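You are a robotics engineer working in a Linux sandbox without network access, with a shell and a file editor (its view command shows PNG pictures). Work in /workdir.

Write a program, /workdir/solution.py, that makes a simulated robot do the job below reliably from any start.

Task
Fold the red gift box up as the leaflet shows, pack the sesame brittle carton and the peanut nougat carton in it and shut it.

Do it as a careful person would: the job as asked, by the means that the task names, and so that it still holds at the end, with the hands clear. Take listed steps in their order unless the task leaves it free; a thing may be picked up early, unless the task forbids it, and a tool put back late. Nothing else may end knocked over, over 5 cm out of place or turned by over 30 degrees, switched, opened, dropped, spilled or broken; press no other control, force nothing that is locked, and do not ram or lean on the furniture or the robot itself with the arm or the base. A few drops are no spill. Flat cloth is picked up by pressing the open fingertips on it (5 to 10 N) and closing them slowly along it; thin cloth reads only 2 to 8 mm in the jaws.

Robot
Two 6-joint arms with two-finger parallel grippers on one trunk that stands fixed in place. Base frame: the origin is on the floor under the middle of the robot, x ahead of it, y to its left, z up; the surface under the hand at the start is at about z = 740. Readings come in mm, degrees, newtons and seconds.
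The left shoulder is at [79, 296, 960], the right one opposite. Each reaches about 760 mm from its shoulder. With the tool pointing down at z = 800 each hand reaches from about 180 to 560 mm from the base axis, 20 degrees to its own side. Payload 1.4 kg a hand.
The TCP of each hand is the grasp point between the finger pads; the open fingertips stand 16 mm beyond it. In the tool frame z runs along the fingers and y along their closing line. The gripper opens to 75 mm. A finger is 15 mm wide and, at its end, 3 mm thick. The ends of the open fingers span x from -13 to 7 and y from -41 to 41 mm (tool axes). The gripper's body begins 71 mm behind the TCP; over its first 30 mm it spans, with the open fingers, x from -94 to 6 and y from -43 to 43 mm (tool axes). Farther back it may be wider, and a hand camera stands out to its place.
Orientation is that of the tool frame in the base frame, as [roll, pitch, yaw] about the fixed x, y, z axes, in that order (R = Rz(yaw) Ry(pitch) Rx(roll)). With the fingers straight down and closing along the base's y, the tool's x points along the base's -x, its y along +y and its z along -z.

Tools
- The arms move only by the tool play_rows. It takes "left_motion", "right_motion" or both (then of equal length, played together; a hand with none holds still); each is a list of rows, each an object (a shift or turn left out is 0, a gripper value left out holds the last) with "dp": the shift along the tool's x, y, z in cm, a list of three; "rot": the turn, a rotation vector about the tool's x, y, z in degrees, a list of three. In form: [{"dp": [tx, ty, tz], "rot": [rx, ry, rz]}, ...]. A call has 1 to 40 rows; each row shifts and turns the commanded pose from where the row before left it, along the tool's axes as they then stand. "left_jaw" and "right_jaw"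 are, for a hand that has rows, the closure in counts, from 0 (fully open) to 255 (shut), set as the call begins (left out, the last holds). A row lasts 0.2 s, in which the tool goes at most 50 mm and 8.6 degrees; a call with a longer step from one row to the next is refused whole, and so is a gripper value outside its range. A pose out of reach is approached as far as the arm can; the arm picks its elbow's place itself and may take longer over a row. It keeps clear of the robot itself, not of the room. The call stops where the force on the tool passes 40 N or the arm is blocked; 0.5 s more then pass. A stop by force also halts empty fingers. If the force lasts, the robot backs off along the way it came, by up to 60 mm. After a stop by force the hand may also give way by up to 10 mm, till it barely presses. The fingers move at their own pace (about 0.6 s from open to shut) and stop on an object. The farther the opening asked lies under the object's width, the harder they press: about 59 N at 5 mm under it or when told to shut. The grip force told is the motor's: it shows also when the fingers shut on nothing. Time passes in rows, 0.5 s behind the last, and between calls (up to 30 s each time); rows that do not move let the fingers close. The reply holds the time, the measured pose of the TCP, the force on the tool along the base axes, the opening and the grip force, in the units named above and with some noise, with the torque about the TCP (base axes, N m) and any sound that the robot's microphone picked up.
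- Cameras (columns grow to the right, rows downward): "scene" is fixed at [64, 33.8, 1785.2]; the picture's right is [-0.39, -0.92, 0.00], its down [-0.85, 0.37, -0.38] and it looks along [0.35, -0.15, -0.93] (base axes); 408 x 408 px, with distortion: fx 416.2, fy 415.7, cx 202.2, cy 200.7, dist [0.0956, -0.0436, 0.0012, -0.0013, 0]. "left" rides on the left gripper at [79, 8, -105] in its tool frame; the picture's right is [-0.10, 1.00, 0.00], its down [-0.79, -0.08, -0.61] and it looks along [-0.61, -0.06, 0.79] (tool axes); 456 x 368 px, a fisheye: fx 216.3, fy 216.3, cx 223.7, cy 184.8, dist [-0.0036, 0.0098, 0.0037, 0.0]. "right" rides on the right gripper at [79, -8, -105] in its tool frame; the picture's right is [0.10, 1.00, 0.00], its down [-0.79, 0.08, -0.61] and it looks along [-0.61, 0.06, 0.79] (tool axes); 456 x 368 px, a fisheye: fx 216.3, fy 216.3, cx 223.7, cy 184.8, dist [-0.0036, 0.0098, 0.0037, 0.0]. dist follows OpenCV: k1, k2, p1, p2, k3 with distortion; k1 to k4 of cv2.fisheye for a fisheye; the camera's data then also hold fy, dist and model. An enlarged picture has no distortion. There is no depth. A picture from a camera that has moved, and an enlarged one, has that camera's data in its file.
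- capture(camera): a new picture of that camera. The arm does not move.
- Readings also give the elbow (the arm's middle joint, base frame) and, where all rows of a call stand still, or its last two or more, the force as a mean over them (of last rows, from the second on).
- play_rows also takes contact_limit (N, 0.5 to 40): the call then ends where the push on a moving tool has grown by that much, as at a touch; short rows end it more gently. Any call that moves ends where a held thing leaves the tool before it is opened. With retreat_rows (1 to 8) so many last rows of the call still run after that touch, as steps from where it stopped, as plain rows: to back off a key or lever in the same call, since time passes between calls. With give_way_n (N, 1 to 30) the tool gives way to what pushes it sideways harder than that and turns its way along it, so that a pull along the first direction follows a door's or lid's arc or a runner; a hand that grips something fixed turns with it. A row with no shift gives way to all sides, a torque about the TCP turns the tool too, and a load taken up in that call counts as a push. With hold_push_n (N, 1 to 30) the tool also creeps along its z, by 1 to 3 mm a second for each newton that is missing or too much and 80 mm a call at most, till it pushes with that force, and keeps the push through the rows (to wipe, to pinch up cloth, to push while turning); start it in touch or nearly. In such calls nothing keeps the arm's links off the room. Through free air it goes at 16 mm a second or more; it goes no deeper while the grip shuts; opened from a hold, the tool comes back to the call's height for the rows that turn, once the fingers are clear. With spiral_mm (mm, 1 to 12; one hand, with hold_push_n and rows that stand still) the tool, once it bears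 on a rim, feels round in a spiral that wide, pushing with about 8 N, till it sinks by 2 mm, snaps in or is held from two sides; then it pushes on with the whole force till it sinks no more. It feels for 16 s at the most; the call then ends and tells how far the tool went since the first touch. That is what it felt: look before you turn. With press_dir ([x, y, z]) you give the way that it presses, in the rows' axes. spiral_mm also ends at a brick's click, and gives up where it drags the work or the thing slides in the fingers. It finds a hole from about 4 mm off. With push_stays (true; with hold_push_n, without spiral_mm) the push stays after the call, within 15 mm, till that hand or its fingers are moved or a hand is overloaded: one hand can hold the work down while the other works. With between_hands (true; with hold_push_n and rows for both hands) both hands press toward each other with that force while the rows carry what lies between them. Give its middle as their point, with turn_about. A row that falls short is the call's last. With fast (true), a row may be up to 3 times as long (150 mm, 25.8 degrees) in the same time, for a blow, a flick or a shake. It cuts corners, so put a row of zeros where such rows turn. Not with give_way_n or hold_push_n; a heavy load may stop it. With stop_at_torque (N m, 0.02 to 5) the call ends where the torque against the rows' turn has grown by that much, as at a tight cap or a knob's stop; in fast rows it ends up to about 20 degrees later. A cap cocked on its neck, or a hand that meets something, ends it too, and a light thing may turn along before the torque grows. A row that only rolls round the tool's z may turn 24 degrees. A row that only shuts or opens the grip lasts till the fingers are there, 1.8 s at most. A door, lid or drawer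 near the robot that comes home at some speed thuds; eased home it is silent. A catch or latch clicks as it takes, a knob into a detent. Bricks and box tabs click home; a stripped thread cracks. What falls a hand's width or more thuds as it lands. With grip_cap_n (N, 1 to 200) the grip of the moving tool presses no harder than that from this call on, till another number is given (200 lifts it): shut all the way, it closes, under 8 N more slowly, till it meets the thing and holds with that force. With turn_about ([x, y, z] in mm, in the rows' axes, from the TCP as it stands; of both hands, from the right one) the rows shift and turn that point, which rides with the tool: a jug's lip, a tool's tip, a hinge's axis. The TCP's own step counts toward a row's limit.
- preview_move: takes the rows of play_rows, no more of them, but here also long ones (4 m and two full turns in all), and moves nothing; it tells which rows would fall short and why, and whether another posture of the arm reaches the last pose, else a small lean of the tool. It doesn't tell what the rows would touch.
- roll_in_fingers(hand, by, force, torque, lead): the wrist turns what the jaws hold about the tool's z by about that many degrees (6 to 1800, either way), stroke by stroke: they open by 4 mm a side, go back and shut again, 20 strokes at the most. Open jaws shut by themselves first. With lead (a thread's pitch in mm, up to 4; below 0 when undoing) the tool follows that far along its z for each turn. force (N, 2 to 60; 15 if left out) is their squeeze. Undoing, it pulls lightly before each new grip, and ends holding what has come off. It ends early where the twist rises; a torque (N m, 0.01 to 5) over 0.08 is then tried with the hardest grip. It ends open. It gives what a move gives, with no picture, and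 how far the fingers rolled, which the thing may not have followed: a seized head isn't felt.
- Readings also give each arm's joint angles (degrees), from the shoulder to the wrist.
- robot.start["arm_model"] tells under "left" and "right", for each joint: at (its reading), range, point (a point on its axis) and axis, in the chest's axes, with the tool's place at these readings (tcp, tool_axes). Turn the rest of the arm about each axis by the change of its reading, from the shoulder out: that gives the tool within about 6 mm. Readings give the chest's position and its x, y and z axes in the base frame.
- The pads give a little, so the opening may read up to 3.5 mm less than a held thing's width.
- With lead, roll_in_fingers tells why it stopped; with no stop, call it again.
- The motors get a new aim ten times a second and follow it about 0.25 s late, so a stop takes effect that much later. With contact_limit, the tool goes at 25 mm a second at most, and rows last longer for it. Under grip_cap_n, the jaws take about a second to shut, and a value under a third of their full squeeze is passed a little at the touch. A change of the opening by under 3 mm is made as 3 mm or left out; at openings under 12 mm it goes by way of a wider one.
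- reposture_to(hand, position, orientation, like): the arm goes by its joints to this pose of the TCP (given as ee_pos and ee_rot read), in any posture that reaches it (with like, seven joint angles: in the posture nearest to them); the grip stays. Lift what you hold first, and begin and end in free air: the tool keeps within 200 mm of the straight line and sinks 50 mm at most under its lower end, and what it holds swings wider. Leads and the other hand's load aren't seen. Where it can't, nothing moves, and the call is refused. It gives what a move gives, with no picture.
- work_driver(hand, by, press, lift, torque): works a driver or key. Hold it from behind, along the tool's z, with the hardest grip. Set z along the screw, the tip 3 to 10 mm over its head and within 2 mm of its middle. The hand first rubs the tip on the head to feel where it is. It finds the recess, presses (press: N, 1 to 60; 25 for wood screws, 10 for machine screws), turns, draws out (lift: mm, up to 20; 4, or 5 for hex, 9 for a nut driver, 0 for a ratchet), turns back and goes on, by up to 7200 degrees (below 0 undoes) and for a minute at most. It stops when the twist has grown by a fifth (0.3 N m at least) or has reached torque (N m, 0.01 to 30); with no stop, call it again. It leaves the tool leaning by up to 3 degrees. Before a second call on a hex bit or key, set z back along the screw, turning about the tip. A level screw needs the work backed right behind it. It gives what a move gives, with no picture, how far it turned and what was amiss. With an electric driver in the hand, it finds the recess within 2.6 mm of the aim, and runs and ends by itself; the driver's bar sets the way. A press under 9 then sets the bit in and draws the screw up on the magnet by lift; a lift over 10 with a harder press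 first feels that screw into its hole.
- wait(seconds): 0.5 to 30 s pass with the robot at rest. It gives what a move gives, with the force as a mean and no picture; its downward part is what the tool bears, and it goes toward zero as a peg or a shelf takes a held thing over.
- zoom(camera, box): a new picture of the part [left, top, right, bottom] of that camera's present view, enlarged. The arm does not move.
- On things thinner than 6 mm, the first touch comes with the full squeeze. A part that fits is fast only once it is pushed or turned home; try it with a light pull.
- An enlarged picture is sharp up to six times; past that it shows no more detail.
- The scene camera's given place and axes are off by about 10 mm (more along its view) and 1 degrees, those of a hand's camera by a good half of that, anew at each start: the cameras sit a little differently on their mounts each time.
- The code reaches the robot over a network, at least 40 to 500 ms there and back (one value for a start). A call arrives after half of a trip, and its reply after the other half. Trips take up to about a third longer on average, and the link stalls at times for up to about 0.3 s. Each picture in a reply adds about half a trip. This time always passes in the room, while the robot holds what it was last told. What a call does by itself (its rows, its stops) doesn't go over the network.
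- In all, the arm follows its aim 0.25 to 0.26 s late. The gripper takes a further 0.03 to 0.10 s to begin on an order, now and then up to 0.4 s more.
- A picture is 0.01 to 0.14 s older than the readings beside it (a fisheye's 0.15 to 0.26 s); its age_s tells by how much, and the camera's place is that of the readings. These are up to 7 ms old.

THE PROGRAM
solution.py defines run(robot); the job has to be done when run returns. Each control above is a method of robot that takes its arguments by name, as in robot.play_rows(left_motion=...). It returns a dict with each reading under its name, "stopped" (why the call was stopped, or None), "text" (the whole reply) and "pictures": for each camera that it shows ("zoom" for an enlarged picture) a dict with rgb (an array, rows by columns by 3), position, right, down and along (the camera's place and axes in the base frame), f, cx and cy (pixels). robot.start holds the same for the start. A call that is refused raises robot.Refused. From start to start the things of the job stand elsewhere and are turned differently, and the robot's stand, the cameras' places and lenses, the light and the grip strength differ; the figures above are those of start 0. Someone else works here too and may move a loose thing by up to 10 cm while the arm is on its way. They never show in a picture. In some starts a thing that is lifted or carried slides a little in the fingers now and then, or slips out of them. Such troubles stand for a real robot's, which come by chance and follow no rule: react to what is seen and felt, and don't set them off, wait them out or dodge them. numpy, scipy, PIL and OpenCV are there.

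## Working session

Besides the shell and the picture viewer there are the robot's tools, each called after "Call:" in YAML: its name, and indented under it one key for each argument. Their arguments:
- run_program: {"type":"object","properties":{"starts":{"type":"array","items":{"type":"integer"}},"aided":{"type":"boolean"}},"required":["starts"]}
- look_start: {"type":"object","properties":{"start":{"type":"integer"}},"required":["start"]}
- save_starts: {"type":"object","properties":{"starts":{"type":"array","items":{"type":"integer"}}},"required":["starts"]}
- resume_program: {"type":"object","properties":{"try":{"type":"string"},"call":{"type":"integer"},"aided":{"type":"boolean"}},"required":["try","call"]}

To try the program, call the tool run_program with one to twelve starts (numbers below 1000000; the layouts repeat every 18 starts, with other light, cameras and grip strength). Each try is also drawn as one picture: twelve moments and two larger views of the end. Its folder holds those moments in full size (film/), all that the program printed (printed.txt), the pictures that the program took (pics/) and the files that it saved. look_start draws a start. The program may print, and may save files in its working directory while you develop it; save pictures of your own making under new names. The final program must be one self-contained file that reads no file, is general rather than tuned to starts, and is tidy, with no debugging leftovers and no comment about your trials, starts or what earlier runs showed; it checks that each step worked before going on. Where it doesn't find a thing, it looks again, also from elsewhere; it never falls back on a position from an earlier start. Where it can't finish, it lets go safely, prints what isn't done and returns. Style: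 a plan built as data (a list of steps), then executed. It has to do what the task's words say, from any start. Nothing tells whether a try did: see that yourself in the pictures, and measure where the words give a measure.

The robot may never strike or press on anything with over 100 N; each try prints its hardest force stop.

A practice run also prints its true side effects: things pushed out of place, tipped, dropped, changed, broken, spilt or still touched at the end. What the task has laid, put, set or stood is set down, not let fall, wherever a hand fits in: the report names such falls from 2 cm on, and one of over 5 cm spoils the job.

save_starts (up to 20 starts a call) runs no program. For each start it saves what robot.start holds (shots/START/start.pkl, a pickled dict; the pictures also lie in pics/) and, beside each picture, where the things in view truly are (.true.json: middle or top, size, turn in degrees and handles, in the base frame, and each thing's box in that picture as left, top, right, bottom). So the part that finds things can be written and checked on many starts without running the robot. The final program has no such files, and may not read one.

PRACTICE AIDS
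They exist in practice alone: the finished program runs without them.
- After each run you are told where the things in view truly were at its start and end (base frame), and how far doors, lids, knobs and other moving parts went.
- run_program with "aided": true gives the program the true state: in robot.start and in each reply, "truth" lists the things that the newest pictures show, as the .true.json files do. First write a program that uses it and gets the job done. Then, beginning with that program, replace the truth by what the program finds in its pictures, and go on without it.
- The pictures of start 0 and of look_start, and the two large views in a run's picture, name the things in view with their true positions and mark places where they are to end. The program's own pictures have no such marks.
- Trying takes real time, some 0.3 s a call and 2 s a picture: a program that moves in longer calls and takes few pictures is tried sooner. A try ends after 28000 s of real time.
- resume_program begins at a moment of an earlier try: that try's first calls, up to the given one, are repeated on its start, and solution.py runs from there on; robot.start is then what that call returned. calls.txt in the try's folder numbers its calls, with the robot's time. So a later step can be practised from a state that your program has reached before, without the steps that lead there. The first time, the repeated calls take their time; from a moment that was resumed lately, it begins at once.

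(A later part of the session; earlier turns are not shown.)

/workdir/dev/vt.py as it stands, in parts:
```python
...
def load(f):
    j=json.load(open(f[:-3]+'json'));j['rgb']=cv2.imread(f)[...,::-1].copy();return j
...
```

View /workdir/pics/m0.png

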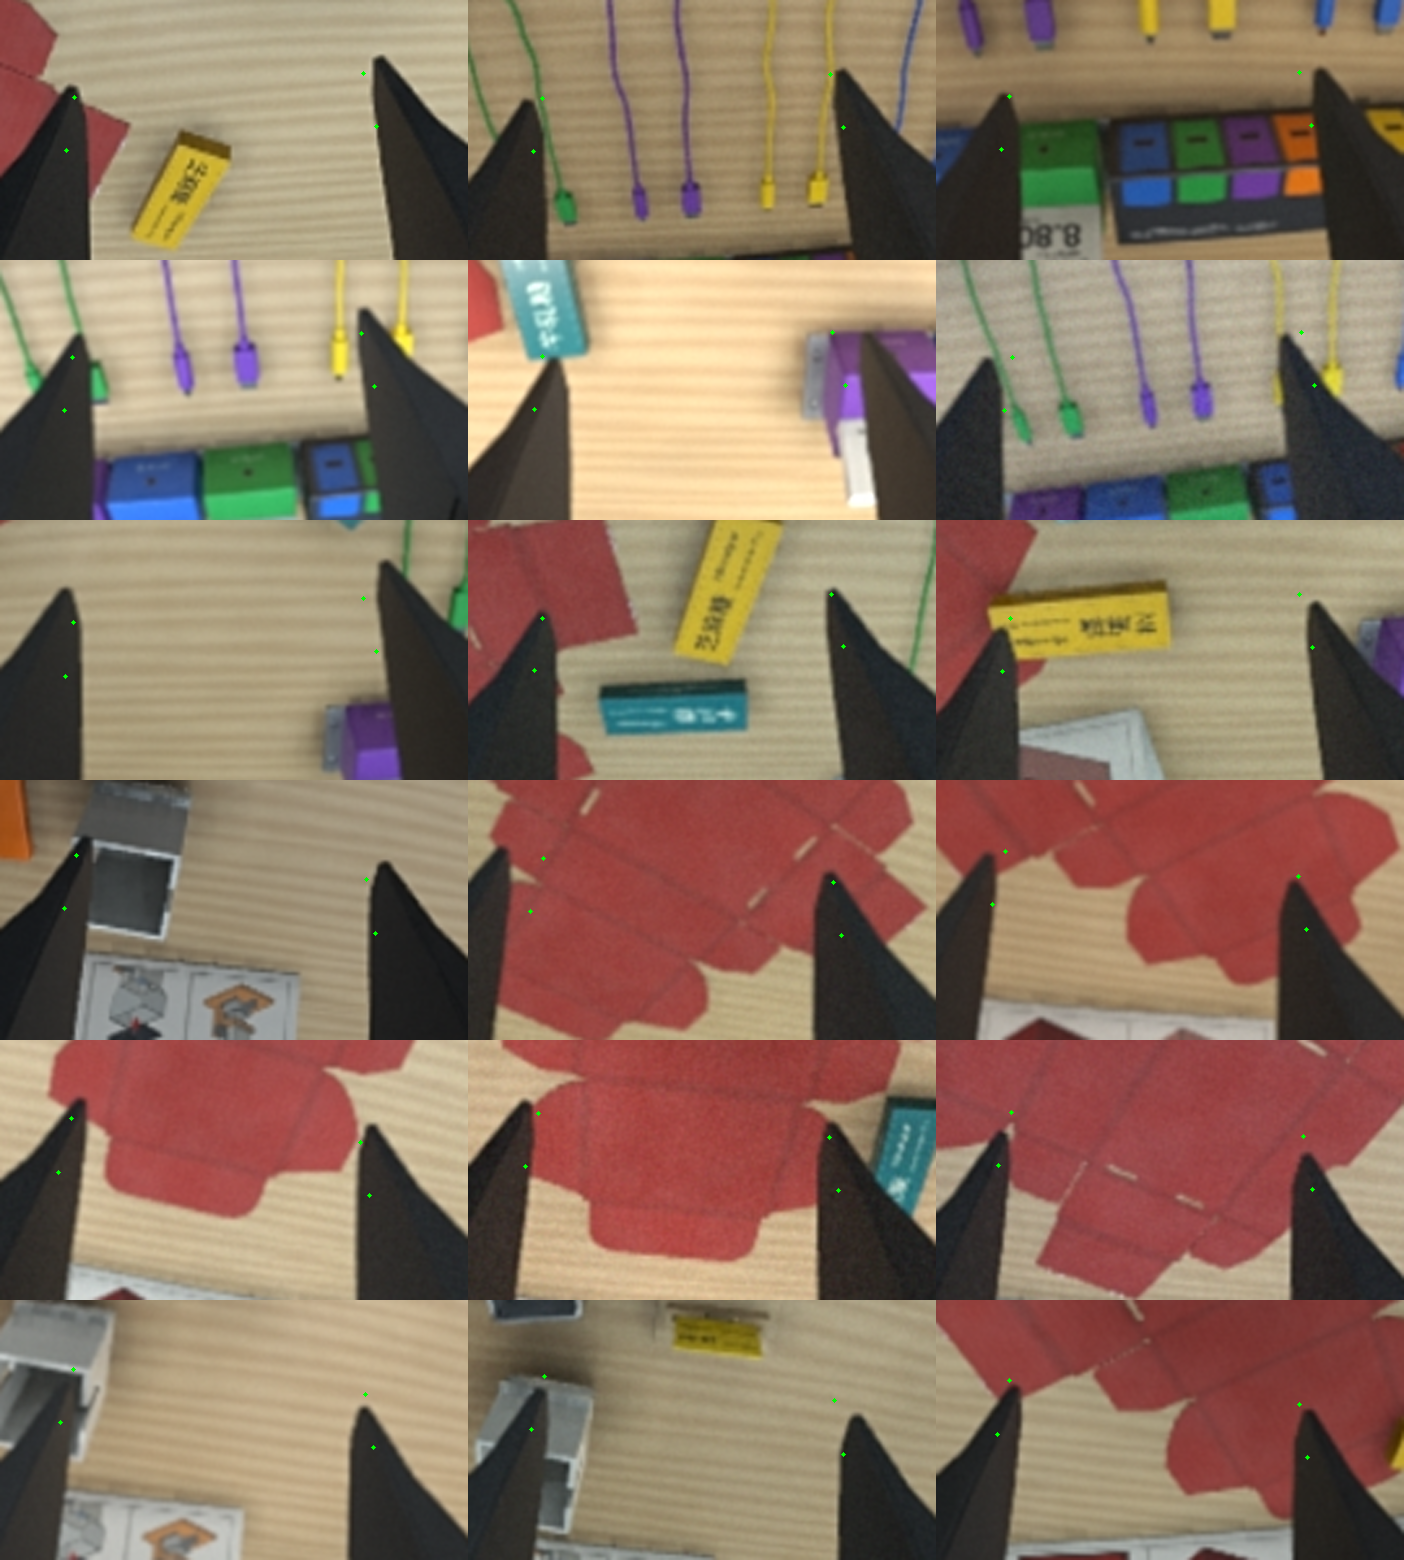

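```bash
cd /workdir; ls; ls dev runs; cat dev/kin.py; cat dev/lib1.py
```

```text
dev
mont.py
pics
rect.py
runs
shots
show_truth.py
solution.py
start0
dev:
chk.py
e1.py
e2.py
e3.py
e4.py
e5.py
e6.py
e7.py
e8.py
e9.py
kin.py
lib0.py
lib1.py
runs.sh
vis.py
vt.py

runs:
002_start0
003_start0
004_start14
005_start14
006_start14
007_start14
008_start14
009_start1
009_start14
010_start14
011_start14
012_start14
013_start14
014_start14
import numpy as np
from scipy.spatial.transform import Rotation as Rot
class Kin:
    """Closed-form kinematics of one arm from the robot's own description."""
    IDX=[0,1,3,4,5,6]
    def __init__(s,model,chest,axes):
        A=np.array(axes,float).T;I=s.IDX
        s.q0=np.array(model['at'])[I];s.lim=np.array(model['range'])[I]
        s.pt=np.array(model['point'])[I]@A.T+chest
        ax=np.array(model['axis'])[I]@A.T;s.ax=ax/np.linalg.norm(ax,axis=1)[:,None]
        s.p0=A@model['tcp']+chest;s.R0=Rot.from_matrix(A@np.array(model['tool_axes']).T).as_matrix()
    def chain(s,q):
        R=np.eye(3);t=np.zeros(3);P=[];Z=[]
        for a,p,d in zip(s.ax,s.pt,np.radians(q-s.q0)):
            P.append(R@p+t);Z.append(R@a)
            K=np.array([[0,-a[2],a[1]],[a[2],0,-a[0]],[-a[1],a[0],0]]);Q=np.eye(3)+np.sin(d)*K+(1-np.cos(d))*K@K
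            t=t+R@(p-Q@p);R=R@Q
        return R@s.p0+t,R@s.R0,np.array(P),np.array(Z)
    def jac(s,q):
        p,R,P,Z=s.chain(q)
        return np.vstack([np.cross(Z,p-P).T,Z.T])
    def ik(s,p,R,q=None):
        q=s.q0.copy() if q is None else q.copy()
        for i in range(60):
            p1,R1,P,Z=s.chain(q)
            e=np.r_[p-p1,200*Rot.from_matrix(R@R1.T).as_rotvec()]
            if np.abs(e).max()<0.02: break
            J=np.vstack([np.cross(Z,p1-P).T,200*Z.T])
            d=np.linalg.solve(J.T@J+25*np.eye(6),J.T@e);d*=min(1,0.4/np.abs(d).max())
            q=q+np.degrees(d)
        return q,np.abs(e).max()
import pickle
np.set_printoptions(precision=1,suppress=True,linewidth=200)
DOWN=Rot.from_euler('xyz',[180,0,180],degrees=True)
def Rz(a): return Rot.from_euler('z',a,degrees=True)
def Rx(a): return Rot.from_euler('x',a,degrees=True)
def Ry(a): return Rot.from_euler('y',a,degrees=True)
T=Rz(90)*DOWN
KP=np.array([80,80,80,10,10,10.]);FR=np.array([0.28,0.85,0.45,0.52,0.57,0.42])
LOG=[];H=('left','right');TIP=np.array([0,0,16.])
class Rig:
    def __init__(s,robot):
        s.robot=robot;s.r=d=robot.start;s.truth={};s.note(s.r)
        try: model=d['arm_model']
        except KeyError: model=None
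        s.K={h:Kin(model[h],np.array(d['chest position']),d['chest axes']) for h in H}
        s.cmd={};s.des={};s.sg={};s.q={}
        for h in H: s.sync(h)
        s.scene=d['pictures'].get('scene') or s.snap('scene')
        s.box0=s.box()
    def sync(s,h):
        p,R=s.meas(h);s.cmd[h]=(p,R);s.des[h]=(p+R.apply(TIP),R,np.zeros(3));s.sg[h]=np.zeros(6);s.q[h]=np.array(s.r[h+'_joint angles'])[Kin.IDX]
    def note(s,r):
        for t in r.get('truth',[]): s.truth[t['name'].replace('red gift box ','')]=t
        if 'truth' in r: s.fresh=[t['name'].replace('red gift box ','') for t in r['truth']]
        if 'clock' in r: s.r=r
    def meas(s,h):
        return np.array(s.r[h+'_ee_pos'],float), Rot.from_euler('xyz',s.r[h+'_ee_rot'],degrees=True)
    def box(s):
        b=s.truth['red gift box'];c=np.array(b['centre'],float);c[2]=740
        return c,Rz(b['yaw'])
    def repo(s,h,w):
        p,R,F=w;p=p-R.apply(TIP)
        r=s.robot.reposture_to(hand=h,position=list(map(float,p)),orientation=R.as_euler('xyz',degrees=True).tolist());s.note(r);s.sync(h);s.cmd[h]=(p,R);s.des[h]=w
    def go(s,step=25,ang=6,hold=0,**kw):
        paths={h:kw.pop(h) for h in H if h in kw}
        rows={h:[] for h in paths}
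        for k in range(max(len(v) for v in paths.values())):
            n=1
            for h,v in paths.items():
                p0,R0,F0=s.des[h];p1,R1,F1=v[min(k,len(v)-1)]
                n=max(n,int(np.ceil(np.linalg.norm(p1-p0)/step)),int(np.ceil(np.degrees((R0.inv()*R1).magnitude())/ang)),int(np.ceil(np.linalg.norm(F1-F0)/2)))
            for h,v in paths.items():
                p0,R0,F0=s.des[h];p1,R1,F1=s.des[h]=v[min(k,len(v)-1)];rv=(R0.inv()*R1).as_rotvec();K=s.K[h]
                for i in range(1,n+1):
                    t=i/n;R=R0*Rot.from_rotvec(rv*t);p=p0+(p1-p0)*t;F=F0+(F1-F0)*t
                    q,e=K.ik(p-R.apply(TIP),R.as_matrix(),s.q[h])
                    if e>1 or np.minimum(q-K.lim[:,0],K.lim[:,1]-q).min()<0: print('UNREACHABLE',h,q,e)
                    s.sg[h]=np.clip(s.sg[h]+(q-s.q[h])/0.1,-1,1);s.q[h]=q
                    _,_,P,Z=K.chain(q)
                    qc=q+np.degrees(np.cross(Z,p-P)@F/1000/KP)+FR*s.sg[h]
                    pc,Rc,_,_=K.chain(qc);Rc=Rot.from_matrix(Rc);pl,Rl=s.cmd[h]
                    rows[h].append(dict(dp=(Rl.inv().apply(pc-pl)/10).tolist(),rot=np.degrees((Rl.inv()*Rc).as_rotvec()).tolist()));s.cmd[h]=pc,Rc
        for h in rows: rows[h]+=[{}]*hold
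        N=len(next(iter(rows.values())))
        for i in range(0,N,40):
            r=s.robot.play_rows(**{h+'_motion':v[i:i+40] for h,v in rows.items()},**kw);s.note(r)
            extra=[l for l in r['text'].split('\n') if not l.startswith(('left_','right_','clock','chest','left joints','right joints','stops so far'))]
            if extra: print('   >>',extra)
            if r['stopped']:
                print('STOPPED',r['stopped'])
                for h in H: s.sync(h)
                break
        LOG.append(dict(kind='go',r={k:v for k,v in r.items() if k not in('pictures','text')},cmd=dict(s.cmd),des=dict(s.des)))
        return r
    def snap(s,cam):
        r=s.robot.capture(camera=cam);s.note(r);return r['pictures'][cam]
    def zoom(s,P,w=70):
        c=s.scene;P=s.box0[0]+s.box0[1].apply(P)
        d=P-c['position'];z=d@c['along'];u=d@c['right']/z*c['f']+c['cx'];v=d@c['down']/z*c['f']+c['cy'];w=w*c['f']/z
        r=s.robot.zoom(camera='scene',box=[int(max(0,u-w)),int(max(0,v-w)),int(min(407,u+w)),int(min(407,v+w))]);s.note(r)
    def angles(s):
        return ' '.join(''.join(w[0] for w in n.split())+'=%.0f'%s.truth[n]['now'] for n in sorted(s.fresh) if abs(s.truth[n].get('now',0))>0.5)
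    def show(s,h,tag=''):
        c,B=s.box0;p,R=s.meas(h);b=s.truth['red gift box']
        print(tag,h[0],'tip',B.inv().apply(p+R.apply(TIP)-c),'des',B.inv().apply(s.des[h][0]-c),'F',B.inv().apply(s.r[h+'_force']),'box',B.inv().apply(np.array(b['centre'])-c),b['yaw'],b['tilt'],s.angles())
    def w(s,p,R,F=(0,0,0),off=(0,0,0)):
        c,B=s.box0;R=B*R
        return c+B.apply(p)-R.apply(off),R,B.apply(F)
```

```bash
cd /workdir; cat dev/vis.py; cat dev/vt.py; cat dev/e9.py; cat mont.py
```

```text
import cv2
import numpy as np
from scipy.spatial.transform import Rotation as Rot

CARD = 1.6
def _panels():
    """name: (parent, point on the crease, crease axis, outline), all in the flat blank's frame."""
    ear = [(76, 55.9), (121, 55.9), (124.9, 59.8), (124.9, 94), (100.4, 108.3), (76, 110)]
    wing = [(70, 113.2), (77, 114.2), (86, 118), (94.4, 124.2), (103, 133.2), (119.7, 157.5), (119.7, 194), (70, 211.8)]
    tuck = [(66, 216.4), (66, 247.5), (64.2, 255.6), (59.3, 262.8), (52.3, 267.6), (44, 269.3)]
    rect = lambda x0, x1, y0, y1: [(x0, y0), (x1, y0), (x1, y1), (x0, y1)]
    out = {'floor': (None, None, None, rect(-78, 78, -53.5, 53.5)),
           'front': ('floor', (0, -53.5), (-1, 0), rect(-76, 76, -111.8, -53.5)),
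           'back': ('floor', (0, 53.5), (1, 0), rect(-76, 76, 53.5, 111.6)),
           'lid': ('back', (0, 111.6), (1, 0), rect(-70.3, 70.3, 111.6, 216.4)),
           'tuck': ('lid', (0, 216.4), (1, 0), tuck + [(-x, y) for x, y in tuck[::-1]])}
    for side, s in (('L', -1), ('R', 1)):
        m = lambda pts, t=1: [(s * x, t * y) for x, y in pts]
        out['outer' + side] = ('floor', (s * 78, 0), (0, -s), m(rect(78, 136.2, -54.3, 54.3)))
        out['top' + side] = ('outer' + side, (s * 136.2, 0), (0, -s), m(rect(136.2, 141, -51.3, 51.3)))
        out['inner' + side] = ('top' + side, (s * 141, 0), (0, -s), m([(141, -51.2), (197, -48.2), (197, 48.2), (141, 51.2)]))
        out['earF' + side] = ('front', (s * 76, 0), (0, -s), m(ear, -1))
        out['earB' + side] = ('back', (s * 76, 0), (0, -s), m(ear))
        out['wing' + side] = ('lid', (s * 70, 0), (0, -s), m(wing))
    return out
PANELS = _panels()
FOLDS = [n for n in PANELS if n != 'floor']

def turn(axis, deg):
    a = np.asarray(axis, float); d = np.radians(deg)
    K = np.array([[0, -a[2], a[1]], [a[2], 0, -a[0]], [-a[1], a[0], 0]])
    return np.eye(3) + np.sin(d) * K + (1 - np.cos(d)) * K @ K

def ccw(pts):
    p = np.array(pts, float); q = np.roll(p, -1, 0)
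    return p if (p[:, 0] * q[:, 1] - p[:, 1] * q[:, 0]).sum() > 0 else p[::-1]
OUTLINE = {n: ccw(v[3]) for n, v in PANELS.items()}

def frames(angles):
    """Each panel's rotation and shift from the flat blank to its folded place."""
    out = {'floor': (np.eye(3), np.zeros(3))}
    for n in FOLDS:
        parent, at, axis, _ = PANELS[n]
        R, t = out[parent]; at = np.r_[at, CARD / 2]; Q = turn(np.r_[axis, 0], angles.get(n, 0))
        out[n] = R @ Q, t + R @ (at - Q @ at)
    return out

def _edge_samples(gap=4.0):
    rows = []
    def add(n, a, b):
        L = np.linalg.norm(b - a); d = (b - a) / L; k = max(1, int((L - 3) / gap))
        for u in (np.arange(k) + 0.5) / k:
            p = a + d * (1.5 + u * (L - 3))
            notch = n == 'front' and p[1] < -111 and abs(p[0]) < 13
            tab = n.startswith('inner') and abs(p[0]) > 196 and 16 < abs(p[1]) < 41
            if not notch and not tab: rows.append((list(PANELS).index(n), *p, *d))
    for n, P in OUTLINE.items():
        for a, b in zip(P, np.roll(P, -1, 0)): add(n, a, b)
    return np.array(rows)
EDGE = _edge_samples()

class Camera:
    """A picture with its lens and its place (R: columns right, down, along)."""
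    def __init__(s, pic):
        s.rgb = pic['rgb']; s.c = np.array(pic['position'], float)
        s.R = Rot.from_matrix(np.array([pic['right'], pic['down'], pic['along']], float).T).as_matrix()
        s.f = np.array([pic['f'], pic.get('fy', pic['f'])]); s.o = np.array([pic['cx'], pic['cy']])
        s.model = pic.get('model'); s.k = pic.get('dist')
    def lens(s, X):
        if s.model == 'fisheye':
            r = np.hypot(X[..., 0], X[..., 1]) + 1e-9; t = np.arctan2(r, X[..., 2]); k = s.k; t2 = t * t
            u = X[..., :2] * (t * (1 + t2 * (k[0] + t2 * (k[1] + t2 * (k[2] + t2 * k[3])))) / r)[..., None]
        else:
            u = X[..., :2] / np.maximum(X[..., 2:], 1e-3)
            if s.k is not None:
                u = np.clip(u, -1.1, 1.1)
                k = s.k; x, y = u[..., 0], u[..., 1]; r2 = x * x + y * y; g = 1 + r2 * (k[0] + r2 * (k[1] + r2 * k[4]))
                u = np.stack([x * g + 2 * k[2] * x * y + k[3] * (r2 + 2 * x * x), y * g + k[2] * (r2 + 2 * y * y) + 2 * k[3] * x * y], -1)
        return u * s.f + s.o
    def project(s, P):
        return s.lens((P - s.c) @ s.R)
    def rays(s, uv):
        want = (np.asarray(uv, float) - s.o) / s.f; u = want.copy()
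        for _ in range(6):
            if s.model == 'fisheye':
                t = np.linalg.norm(u, axis=-1, keepdims=True) + 1e-9; X = np.concatenate([u / t * np.sin(t), np.cos(t)], -1)
            else:
                X = np.concatenate([u, np.ones_like(u[..., :1])], -1)
            u = u + want - (s.lens(X) - s.o) / s.f
        return X / np.linalg.norm(X, axis=-1, keepdims=True) @ s.R.T
    def inside(s, uv, edge=3):
        h, w = s.rgb.shape[:2]
        ok = (uv[..., 0] > edge) & (uv[..., 0] < w - 1 - edge) & (uv[..., 1] > edge) & (uv[..., 1] < h - 1 - edge)
        return ok & (np.linalg.norm(uv - s.o, axis=-1) < 228) if s.model == 'fisheye' else ok

def sample(img, uv):
    return cv2.remap(img, uv[..., 0].astype('f4'), uv[..., 1].astype('f4'), cv2.INTER_LINEAR, borderMode=cv2.BORDER_REPLICATE)

def redness(rgb):
    f = rgb.astype('f4')
    return (f[..., 0] - np.maximum(f[..., 1], f[..., 2])) / (f[..., 0] + f[..., 1] + 12)

def first_hit(fr, c, d):
    """Distance along the rays d from c to the nearest panel, and that panel's index."""
    best = np.full(len(d), np.inf); who = np.full(len(d), -1)
    for i, (n, P) in enumerate(OUTLINE.items()):
        R, t = fr[n]; o = (c - t) @ R; e = d @ R
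        k = (CARD / 2 - o[2]) / np.where(np.abs(e[:, 2]) < 1e-9, 1e-9, e[:, 2]); p = o[:2] + k[:, None] * e[:, :2]
        E = np.roll(P, -1, 0) - P; N = np.c_[E[:, 1], -E[:, 0]]
        hit = (k > 0) & (k < best) & ((p @ N.T - (P * N).sum(1)).max(1) <= 0)
        best[hit] = k[hit]; who[hit] = i
    return best, who

def outline_points(cam, fr):
    """The model's points that show against the background: place, panel, pixel and outward normal."""
    idx = EDGE[:, 0].astype(int); names = list(PANELS)
    R = np.array([fr[n][0] for n in names])[idx]; t = np.array([fr[n][1] for n in names])[idx]
    up = np.einsum('ni,ni->n', cam.c - t, R[:, :, 2]) > CARD / 2
    P = np.einsum('nij,nj->ni', R, np.c_[EDGE[:, 1:3], up * CARD]) + t
    D = np.einsum('nij,nj->ni', R[:, :, :2], EDGE[:, 3:5])
    uv = cam.project(P); tan = cam.project(P + 0.5 * D) - uv
    size = np.linalg.norm(tan, axis=1) + 1e-9; nrm = np.c_[-tan[:, 1], tan[:, 0]] / size[:, None] * np.where(up, 1, -1)[:, None]
    ok = cam.inside(uv) & ((P - cam.c) @ cam.R[:, 2] > 5)
    P, idx, uv, nrm, size = P[ok], idx[ok], uv[ok], nrm[ok], size[ok]
    ok = np.ones(len(P), bool)
    for off in (1.2, 2.5, 4):
        ok &= first_hit(fr, cam.c, cam.rays(uv + off * nrm))[1] < 0
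    ok &= first_hit(fr, cam.c, cam.rays(uv - 2.5 * nrm))[1] >= 0
    return P[ok], idx[ok], uv[ok], nrm[ok], np.minimum(1, size[ok] * 8 / 3)

def find_edges(cam, uv, nrm, reach):
    """How far along each normal the picture goes from red to not red (nan where it does not)."""
    if not hasattr(cam, 'red'):
        f = cam.rgb.astype('f4'); cam.red = np.clip(redness(cam.rgb), 0.1, 0.3); cam.lin = f[..., 0] - 1.17 * f[..., 1]
    steps = np.arange(-reach - 3, reach + 3.01, 0.5); at = uv[:, None] + steps[None, :, None] * nrm[:, None]
    red = sample(cam.red, at); lin = sample(cam.lin, at)
    score = (red[:, :-12] + red[:, 2:-10] - red[:, 10:-2] - red[:, 12:]) / 0.4
    fall = lin[:, 5:-7] - lin[:, 7:-5]; mid = steps[6:-6]
    fall = fall / (np.maximum(lin[:, 1:-11], 8))
    good = (score > 0.55) & cam.inside(at[:, 6:-6])
    if getattr(cam, 'hidden', None) is not None: good &= sample(cam.hidden, at[:, 6:-6]) == 0
    k = np.argmax(np.where(good, np.minimum(fall, 0.7) - 0.5 * np.abs(mid) / (reach + 4), -9), 1); i = np.arange(len(k))
    w = np.clip(fall[i[:, None], np.clip(k[:, None] + np.arange(-2, 3), 0, len(mid) - 1)], 0, None) ** 2 + 1e-9
    return np.where(good[i, k], mid[k] + (w @ np.arange(-1, 1.1, 0.5)) / w.sum(1), np.nan)

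ANCESTORS = np.zeros((len(PANELS), len(FOLDS)))
for _i, _n in enumerate(PANELS):
    while _n != 'floor':
        ANCESTORS[_i, FOLDS.index(_n)] = 1; _n = PANELS[_n][0]

def fit(cams, angles, slack, loose=(10, 4), reaches=(24, 24, 16, 12, 8, 5, 3, 3)):
    """Moves the cameras (box frame) and the fold angles until the model's outline lies on the pictures'."""
    a0 = np.array([angles.get(n, 0.) for n in FOLDS]); a = a0.copy(); na = len(a)
    prior = np.r_[[1 / max(slack.get(n, 0), 0.05) for n in FOLDS], ([1 / loose[0]] * 3 + [1 / loose[1]] * 3) * len(cams)]
    start = [(c.c.copy(), c.R.copy()) for c in cams]
    for reach in reaches:
        fr = frames(dict(zip(FOLDS, a))); Js, rs, ws, ids = [], [], [], []
        piv = np.array([fr[n][0] @ np.r_[PANELS[n][1], CARD / 2] + fr[n][1] for n in FOLDS])
        axis = np.array([fr[n][0] @ np.r_[PANELS[n][2], 0] for n in FOLDS])
        for v, cam in enumerate(cams):
            P, idx, uv, nrm, w = outline_points(cam, fr)
            if getattr(cam, 'hidden', None) is not None and len(P):
                ok = sample(cam.hidden, uv[None])[0] == 0; P, idx, uv, nrm, w = P[ok], idx[ok], uv[ok], nrm[ok], w[ok]
            if not len(P): continue
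            g = np.stack([((cam.project(P + 0.1 * e) - uv) * nrm).sum(1) / 0.1 for e in np.eye(3)], 1)
            J = np.zeros((len(P), len(prior)))
            J[:, :na] = np.einsum('nkj,nj->nk', np.cross(axis[None], P[:, None] - piv[None]), g) * ANCESTORS[idx] * np.pi / 180
            J[:, na + 6 * v:na + 6 * v + 3] = -g; J[:, na + 6 * v + 3:na + 6 * v + 6] = -np.cross(P - cam.c, g) * np.pi / 180
            Js.append(J); rs.append(find_edges(cam, uv, nrm, reach)); ws.append(w); ids.append(idx)
        if not Js: return None
        J, r, w0, idx = np.vstack(Js), np.concatenate(rs), np.concatenate(ws), np.concatenate(ids)
        ok = np.isfinite(r); r = np.where(ok, r, 0)
        x0 = np.concatenate([a - a0] + [np.r_[c.c - p, np.degrees(Rot.from_matrix(c.R @ R.T).as_rotvec())] for c, (p, R) in zip(cams, start)])
        x = np.zeros(len(prior)); noise = 1.0 + reach / 6
        for scale in (reach / 2, reach / 3, reach / 4, reach / 5, reach / 5):
            w = ok * w0 / (1 + ((r - J @ x) / scale) ** 2) ** 2 / noise ** 2
            A = J.T @ (J * w[:, None]) + np.diag(prior ** 2)
            x = np.linalg.solve(A, J.T @ (w * r) - prior ** 2 * x0)
        a += x[:na]
        for v, cam in enumerate(cams):
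            cam.c = cam.c + x[na + 6 * v:na + 6 * v + 3]; cam.R = Rot.from_rotvec(np.radians(x[na + 6 * v + 3:na + 6 * v + 6])).as_matrix() @ cam.R
    good = ok & (np.abs(r - J @ x) < 1.0); C = np.linalg.inv(A)
    return dict(angles=dict(zip(FOLDS, a)), sigma=dict(zip(FOLDS, np.sqrt(np.diag(C))[:na])), cov=C, good=int(good.sum()), total=len(r),
                rms=float(np.sqrt(np.mean((r - J @ x)[good] ** 2))) if good.any() else 9., seen={n: (int(good[idx == i].sum()), int((idx == i).sum())) for i, n in enumerate(PANELS)})
import sys,json,glob,pickle,time;sys.path.insert(0,'/workdir/dev');sys.path.insert(0,'/workdir')
from vis import *
from kin import *
from mont import mont
np.set_printoptions(precision=2,suppress=True,linewidth=200)
def load(f):
    j=json.load(open(f[:-3]+'json'));j['rgb']=cv2.imread(f)[...,::-1].copy();return j
def to_box(cam,c,yaw):
    B=turn([0,0,1],yaw);cam.c=B.T@(cam.c-np.r_[c[:2],740]);cam.R=B.T@cam.R
def draw(cam,ang,S=2):
    im=cv2.resize(cam.rgb[...,::-1],None,fx=S,fy=S,interpolation=cv2.INTER_CUBIC)
    P,idx,uv,nrm,w=outline_points(cam,frames(ang));r=find_edges(cam,uv,nrm,3)
    for p,e in zip(uv,r): cv2.circle(im,tuple(int(x) for x in np.round((p+0.5)*S-0.5)),1,(0,255,0) if abs(e)<1 else (255,0,255),-1)
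    return im
def run(robot):
    g=Rig(robot)
    RR=Ry(48)*T
    hp=[45,35]
    g.repo('right',g.w(hp+[80],RR))
    x=-50
    g.repo('left',g.w([x,-100,100],Rx(10)*Rz(-90)*T))
    g.go(left=[g.des['left']],right=[g.des['right']],left_jaw=0,right_jaw=255,hold=3)
    g.snap('left')
    hold=lambda f:g.w(hp+[-2],RR,(0,-f*0.6,-22))
    g.go(right=[g.w(hp+[15],RR)]);g.go(right=[g.w(hp+[-2],RR),hold(0)],step=4);g.show('right')
    fw=lambda:g.truth['front wall']['now']
    off=np.array([0,-37.5,0])
    W=lambda p,F=(0,0,0):g.w(p,RL,F,off)
    for lean,N in [(8,5),(8,3),(15,5),(15,3),(22,5),(30,5),(12,8),(12,5)]:
        RL=Rx(lean)*Rz(-90)*T
        g.go(left=[W([x,-119,35]),W([x,-119,10])],right=[hold(0)])
        g.go(left=[W([x,-119,-1]),W([x,-108,-1],(0,N+2,0)),W([x,-110,1],(0,N,0))],right=[hold(0),hold(N),hold(N)],step=4,hold=1)
        p,R=g.meas('left');c,B=g.box0;p0=B.inv().apply(p+R.apply(TIP+off)-c)
        def arc(t,r,f): 
            t=np.radians(t);return W(p0+[0,r-r*np.cos(t),r*np.sin(t)],(0,f*np.cos(t),1.0))
        F=B.inv().apply(g.r['left_force'])
        if lean==8 and N==5: robot.zoom(camera='left',box=[125,120,215,200])
        g.go(left=[arc(t,57,N) for t in (5,10,17)],step=3);a=fw()
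        g.go(left=[W([x,-125,25])],right=[hold(0)])
        print(lean,N,p0,F,a,'rest',fw(),g.truth['red gift box']['centre'],g.truth['red gift box']['yaw'])
    g.snap('left');g.snap('scene')
import cv2,numpy as np,sys
def mont(fs,out,cols=3,scale=1.0,label=True):
    ims=[cv2.imread(f) if isinstance(f,str) else f for f in fs]
    ims=[cv2.resize(i,None,fx=scale,fy=scale,interpolation=cv2.INTER_AREA if scale<1 else cv2.INTER_CUBIC) for i in ims]
    h=max(i.shape[0] for i in ims);w=max(i.shape[1] for i in ims)
    rows=(len(ims)+cols-1)//cols
    M=np.zeros((rows*h,cols*w,3),'u1')
    for k,i in enumerate(ims):
        i=i.copy()
        if label and isinstance(fs[k],str): cv2.putText(i,fs[k].split('/')[-1][:-4],(3,14),0,0.45,(0,255,255),1)
        M[k//cols*h:k//cols*h+i.shape[0],k%cols*w:k%cols*w+i.shape[1]]=i
    cv2.imwrite(out,M)
if __name__=='__main__':
    mont(sys.argv[3:],'pics/m0.png',int(sys.argv[1]),float(sys.argv[2]))
```

View /workdir/start0/pics/000_scene.png

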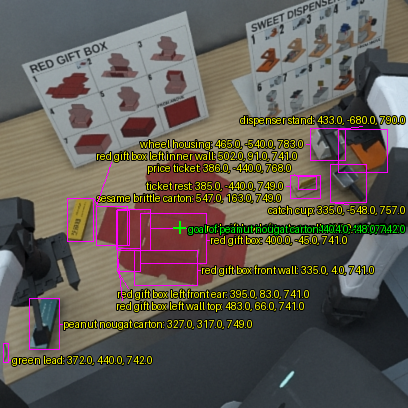

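```bash
cd /workdir; ls runs/014_start14 runs/014_start14/pics runs/014_start14/film pics shots/0 shots/0/pics; cat runs/014_start14/printed.txt; python3 -c "
import json
d=json.load(open('shots/14/pics/000_scene.true.json'))
for t in (d if isinstance(d,list) else d.get('things',d)): print(t)
"
```

```text
pics:
m0.png
m1.png
rect0.png

runs/014_start14:
calls.txt
film
film.png
pics
printed.txt
solution.py

runs/014_start14/film:
00_0s.png
01_6s.png
02_11s.png
03_23s.png
04_30s.png
05_38s.png
06_46s.png
07_51s.png
08_57s.png
09_70s.png
10_76s.png
11_76s.png

runs/014_start14/pics:
000_left.json
000_left.png
000_right.json
000_right.png
000_scene.json
000_scene.png
004_left.json
004_left.png
011_zoom.json
011_zoom.png
051_left.json
051_left.png
052_scene.json
052_scene.png

shots/0:
pics
start.pkl

shots/0/pics:
000_left.json
000_left.png
000_left.true.json
000_right.json
000_right.png
000_right.true.json
000_scene.json
000_scene.png
000_scene.true.json
 r tip [47.2 35.  -2.7] des [45. 35. -2.] F [ 0.6 -1.8 23.8] box [0. 0. 1.] -83.0 0 
8 5 [ -49.7 -104.9    1.5] [ 0.8 -2.7 -1.3] 0.5 rest 0.5 [424.0, 9.0, 741.0] -83.0
8 3 [ -50.9 -105.1    1.2] [ 2.1 -0.6 -1.2] 1.0 rest 1.0 [424.0, 9.0, 741.0] -84.0
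15 5 [ -48.7 -103.7    1. ] [ 1.9 -2.5 -1.7] 0.6 rest 0.6 [425.0, 10.0, 741.0] -84.0
15 3 [ -49.5 -104.5    1.2] [ 3.7  1.6 -1.6] 0.1 rest 0.1 [425.0, 10.0, 741.0] -84.0
22 5 [-45.1 -88.7   7.2] [ 1.   0.2 -0.8] -0.0 rest -0.0 [425.0, 10.0, 741.0] -84.0
30 5 [-44.9 -88.8   7.9] [ 1.2  0.7 -1.8] -0.0 rest -0.0 [425.0, 10.0, 741.0] -84.0
12 8 [-36.9 -63.8  11.4] [ 1.4  2.  -1.3] -0.0 rest -0.0 [425.0, 10.0, 741.0] -84.0
12 5 [-43.3 -88.    3.7] [ 0.4  2.1 -1.5] -0.0 rest -0.0 [425.0, 10.0, 741.0] -84.0
{'name': 'red gift box', 'centre': [423.0, 9.0, 741.0], 'size': [156.0, 107.0, 2.0], 'yaw': -83.0, 'tilt': 0, 'foot_top_z': [740.0, 742.0], 'box': [183, 194, 230, 241]}
{'name': 'sesame brittle carton', 'centre': [407.0, 272.0, 749.0], 'size': [112.0, 40.0, 18.0], 'yaw': 161.0, 'tilt': 0, 'foot_top_z': [740.0, 758.0], 'box': [185, 287, 243, 323]}
{'name': 'red gift box inside', 'top': [427.0, 9.0, 742.0], 'size': [117.0, 81.0], 'yaw': -83.0}
{'name': 'peanut nougat carton', 'centre': [515.0, 231.0, 749.0], 'size': [112.0, 40.0, 18.0], 'yaw': -90.0, 'tilt': 0, 'foot_top_z': [740.0, 758.0], 'box': [151, 264, 175, 314]}
{'name': 'price ticket', 'centre': [436.0, -440.0, 768.0], 'size': [48.0, 2.0, 40.0], 'yaw': -90.0, 'tilt': 3, 'foot_top_z': [748.0, 788.0]}
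{'name': 'ticket rest', 'centre': [435.0, -440.0, 749.0], 'size': [72.0, 44.0, 18.0], 'yaw': -90.0, 'tilt': 0, 'foot_top_z': [740.0, 758.0], 'box': [196, 116, 209, 130]}
{'name': 'catch cup', 'centre': [385.0, -549.0, 757.0], 'size': [54.0, 105.0, 34.0], 'yaw': -82.0, 'tilt': 0, 'foot_top_z': [740.0, 774.0], 'box': [201, 97, 231, 113]}
{'name': 'wheel housing', 'centre': [515.0, -540.0, 783.0], 'size': [56.0, 74.0, 87.0], 'yaw': -96.0, 'tilt': 0, 'foot_top_z': [740.0, 827.0], 'box': [169, 84, 192, 113]}
{'name': 'red gift box left inner wall', 'centre': [403.0, 177.0, 741.0], 'handles': [[400.0, 198.0, 741.0]], 'moves': 'turns', 'axis': [0.99, 0.12, 0.0], 'pivot': [406.0, 149.0, 741.0], 'now': 0.0, 'shut_open': [90.0, 0.0], 'box': [192, 257, 238, 282]}
{'name': 'red gift box left wall top', 'centre': [406.0, 147.0, 741.0], 'moves': 'turns', 'axis': [0.99, 0.12, 0.0], 'pivot': [407.0, 144.0, 741.0], 'now': 0.0, 'shut_open': [90.0, 0.0], 'box': [192, 255, 235, 261]}
{'name': 'red gift box left front ear', 'centre': [331.0, 98.0, 741.0], 'handles': [[333.0, 116.0, 741.0]], 'moves': 'turns', 'axis': [0.99, 0.12, 0.0], 'pivot': [332.0, 74.0, 741.0], 'now': -0.0, 'shut_open': [90.0, 0.0], 'box': [233, 241, 254, 252]}
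{'name': 'red gift box left outer wall', 'centre': [410.0, 116.0, 741.0], 'moves': 'turns', 'axis': [0.99, 0.12, 0.0], 'pivot': [414.0, 87.0, 741.0], 'now': -0.0, 'shut_open': [90.0, 0.0], 'box': [188, 237, 237, 260]}
{'name': 'green lead', 'centre': [422.0, 440.0, 742.0], 'corners': [[339.0, 454.0, 742.0], [340.0, 422.0, 742.0], [521.0, 418.0, 746.0], [521.0, 462.0, 745.0]], 'top_z': 746.0, 'box': [149, 378, 259, 411]}
{'name': 'dispenser stand', 'centre': [483.0, -680.0, 790.0], 'size': [120.0, 155.0, 100.0], 'yaw': -90.0, 'tilt': 0, 'foot_top_z': [740.0, 840.0], 'box': [171, 63, 211, 99]}
{'name': 'red gift box left back ear', 'centre': [491.0, 117.0, 741.0], 'handles': [[485.0, 135.0, 741.0]], 'moves': 'turns', 'axis': [0.99, 0.12, 0.0], 'pivot': [496.0, 94.0, 741.0], 'now': 0.0, 'shut_open': [90.0, 0.0], 'box': [165, 240, 189, 258]}
{'name': 'red gift box front wall', 'centre': [342.0, -1.0, 741.0], 'moves': 'turns', 'axis': [-0.12, 0.99, 0.0], 'pivot': [370.0, 2.0, 741.0], 'now': 0.0, 'shut_open': [90.0, 0.0], 'box': [222, 195, 253, 227]}
```

View /workdir/runs/014_start14/film.png

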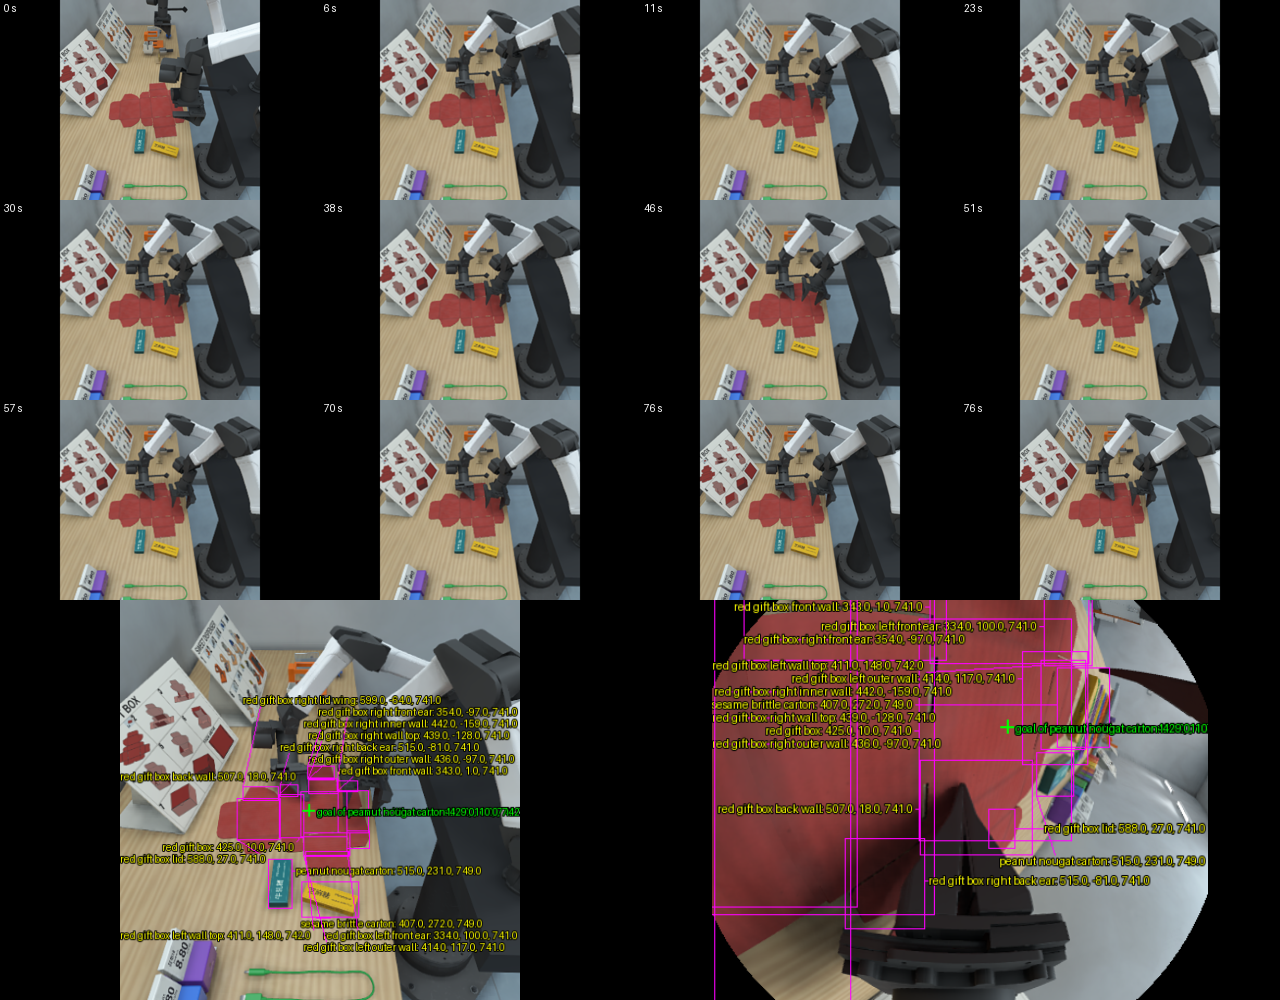

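```bash
cd /workdir; python3 mont.py 2 1.5 runs/014_start14/pics/004_left.png runs/014_start14/pics/011_zoom.png runs/014_start14/pics/051_left.png runs/014_start14/pics/000_right.png; cat runs/014_start14/pics/011_zoom.json; cat runs/014_start14/pics/004_left.json
```

```text
{"position": [327.9, 127.2, 868.4], "right": [0.9862, 0.0196, 0.1646], "down": [-0.0824, -0.8036, 0.5894], "along": [0.1438, -0.5949, -0.7909], "f": 975.1, "cx": 495.3, "cy": 353.6, "age_s": 0.241}{"position": [294.2, 122.1, 959.2], "right": [0.9846, 0.0237, 0.1729], "down": [-0.0845, -0.8024, 0.5909], "along": [0.1526, -0.5964, -0.788], "f": 216.3, "cx": 223.7, "cy": 184.8, "fy": 216.3, "dist": [-0.0036, 0.0098, 0.0037, 0.0], "model": "fisheye", "age_s": 0.215}
```

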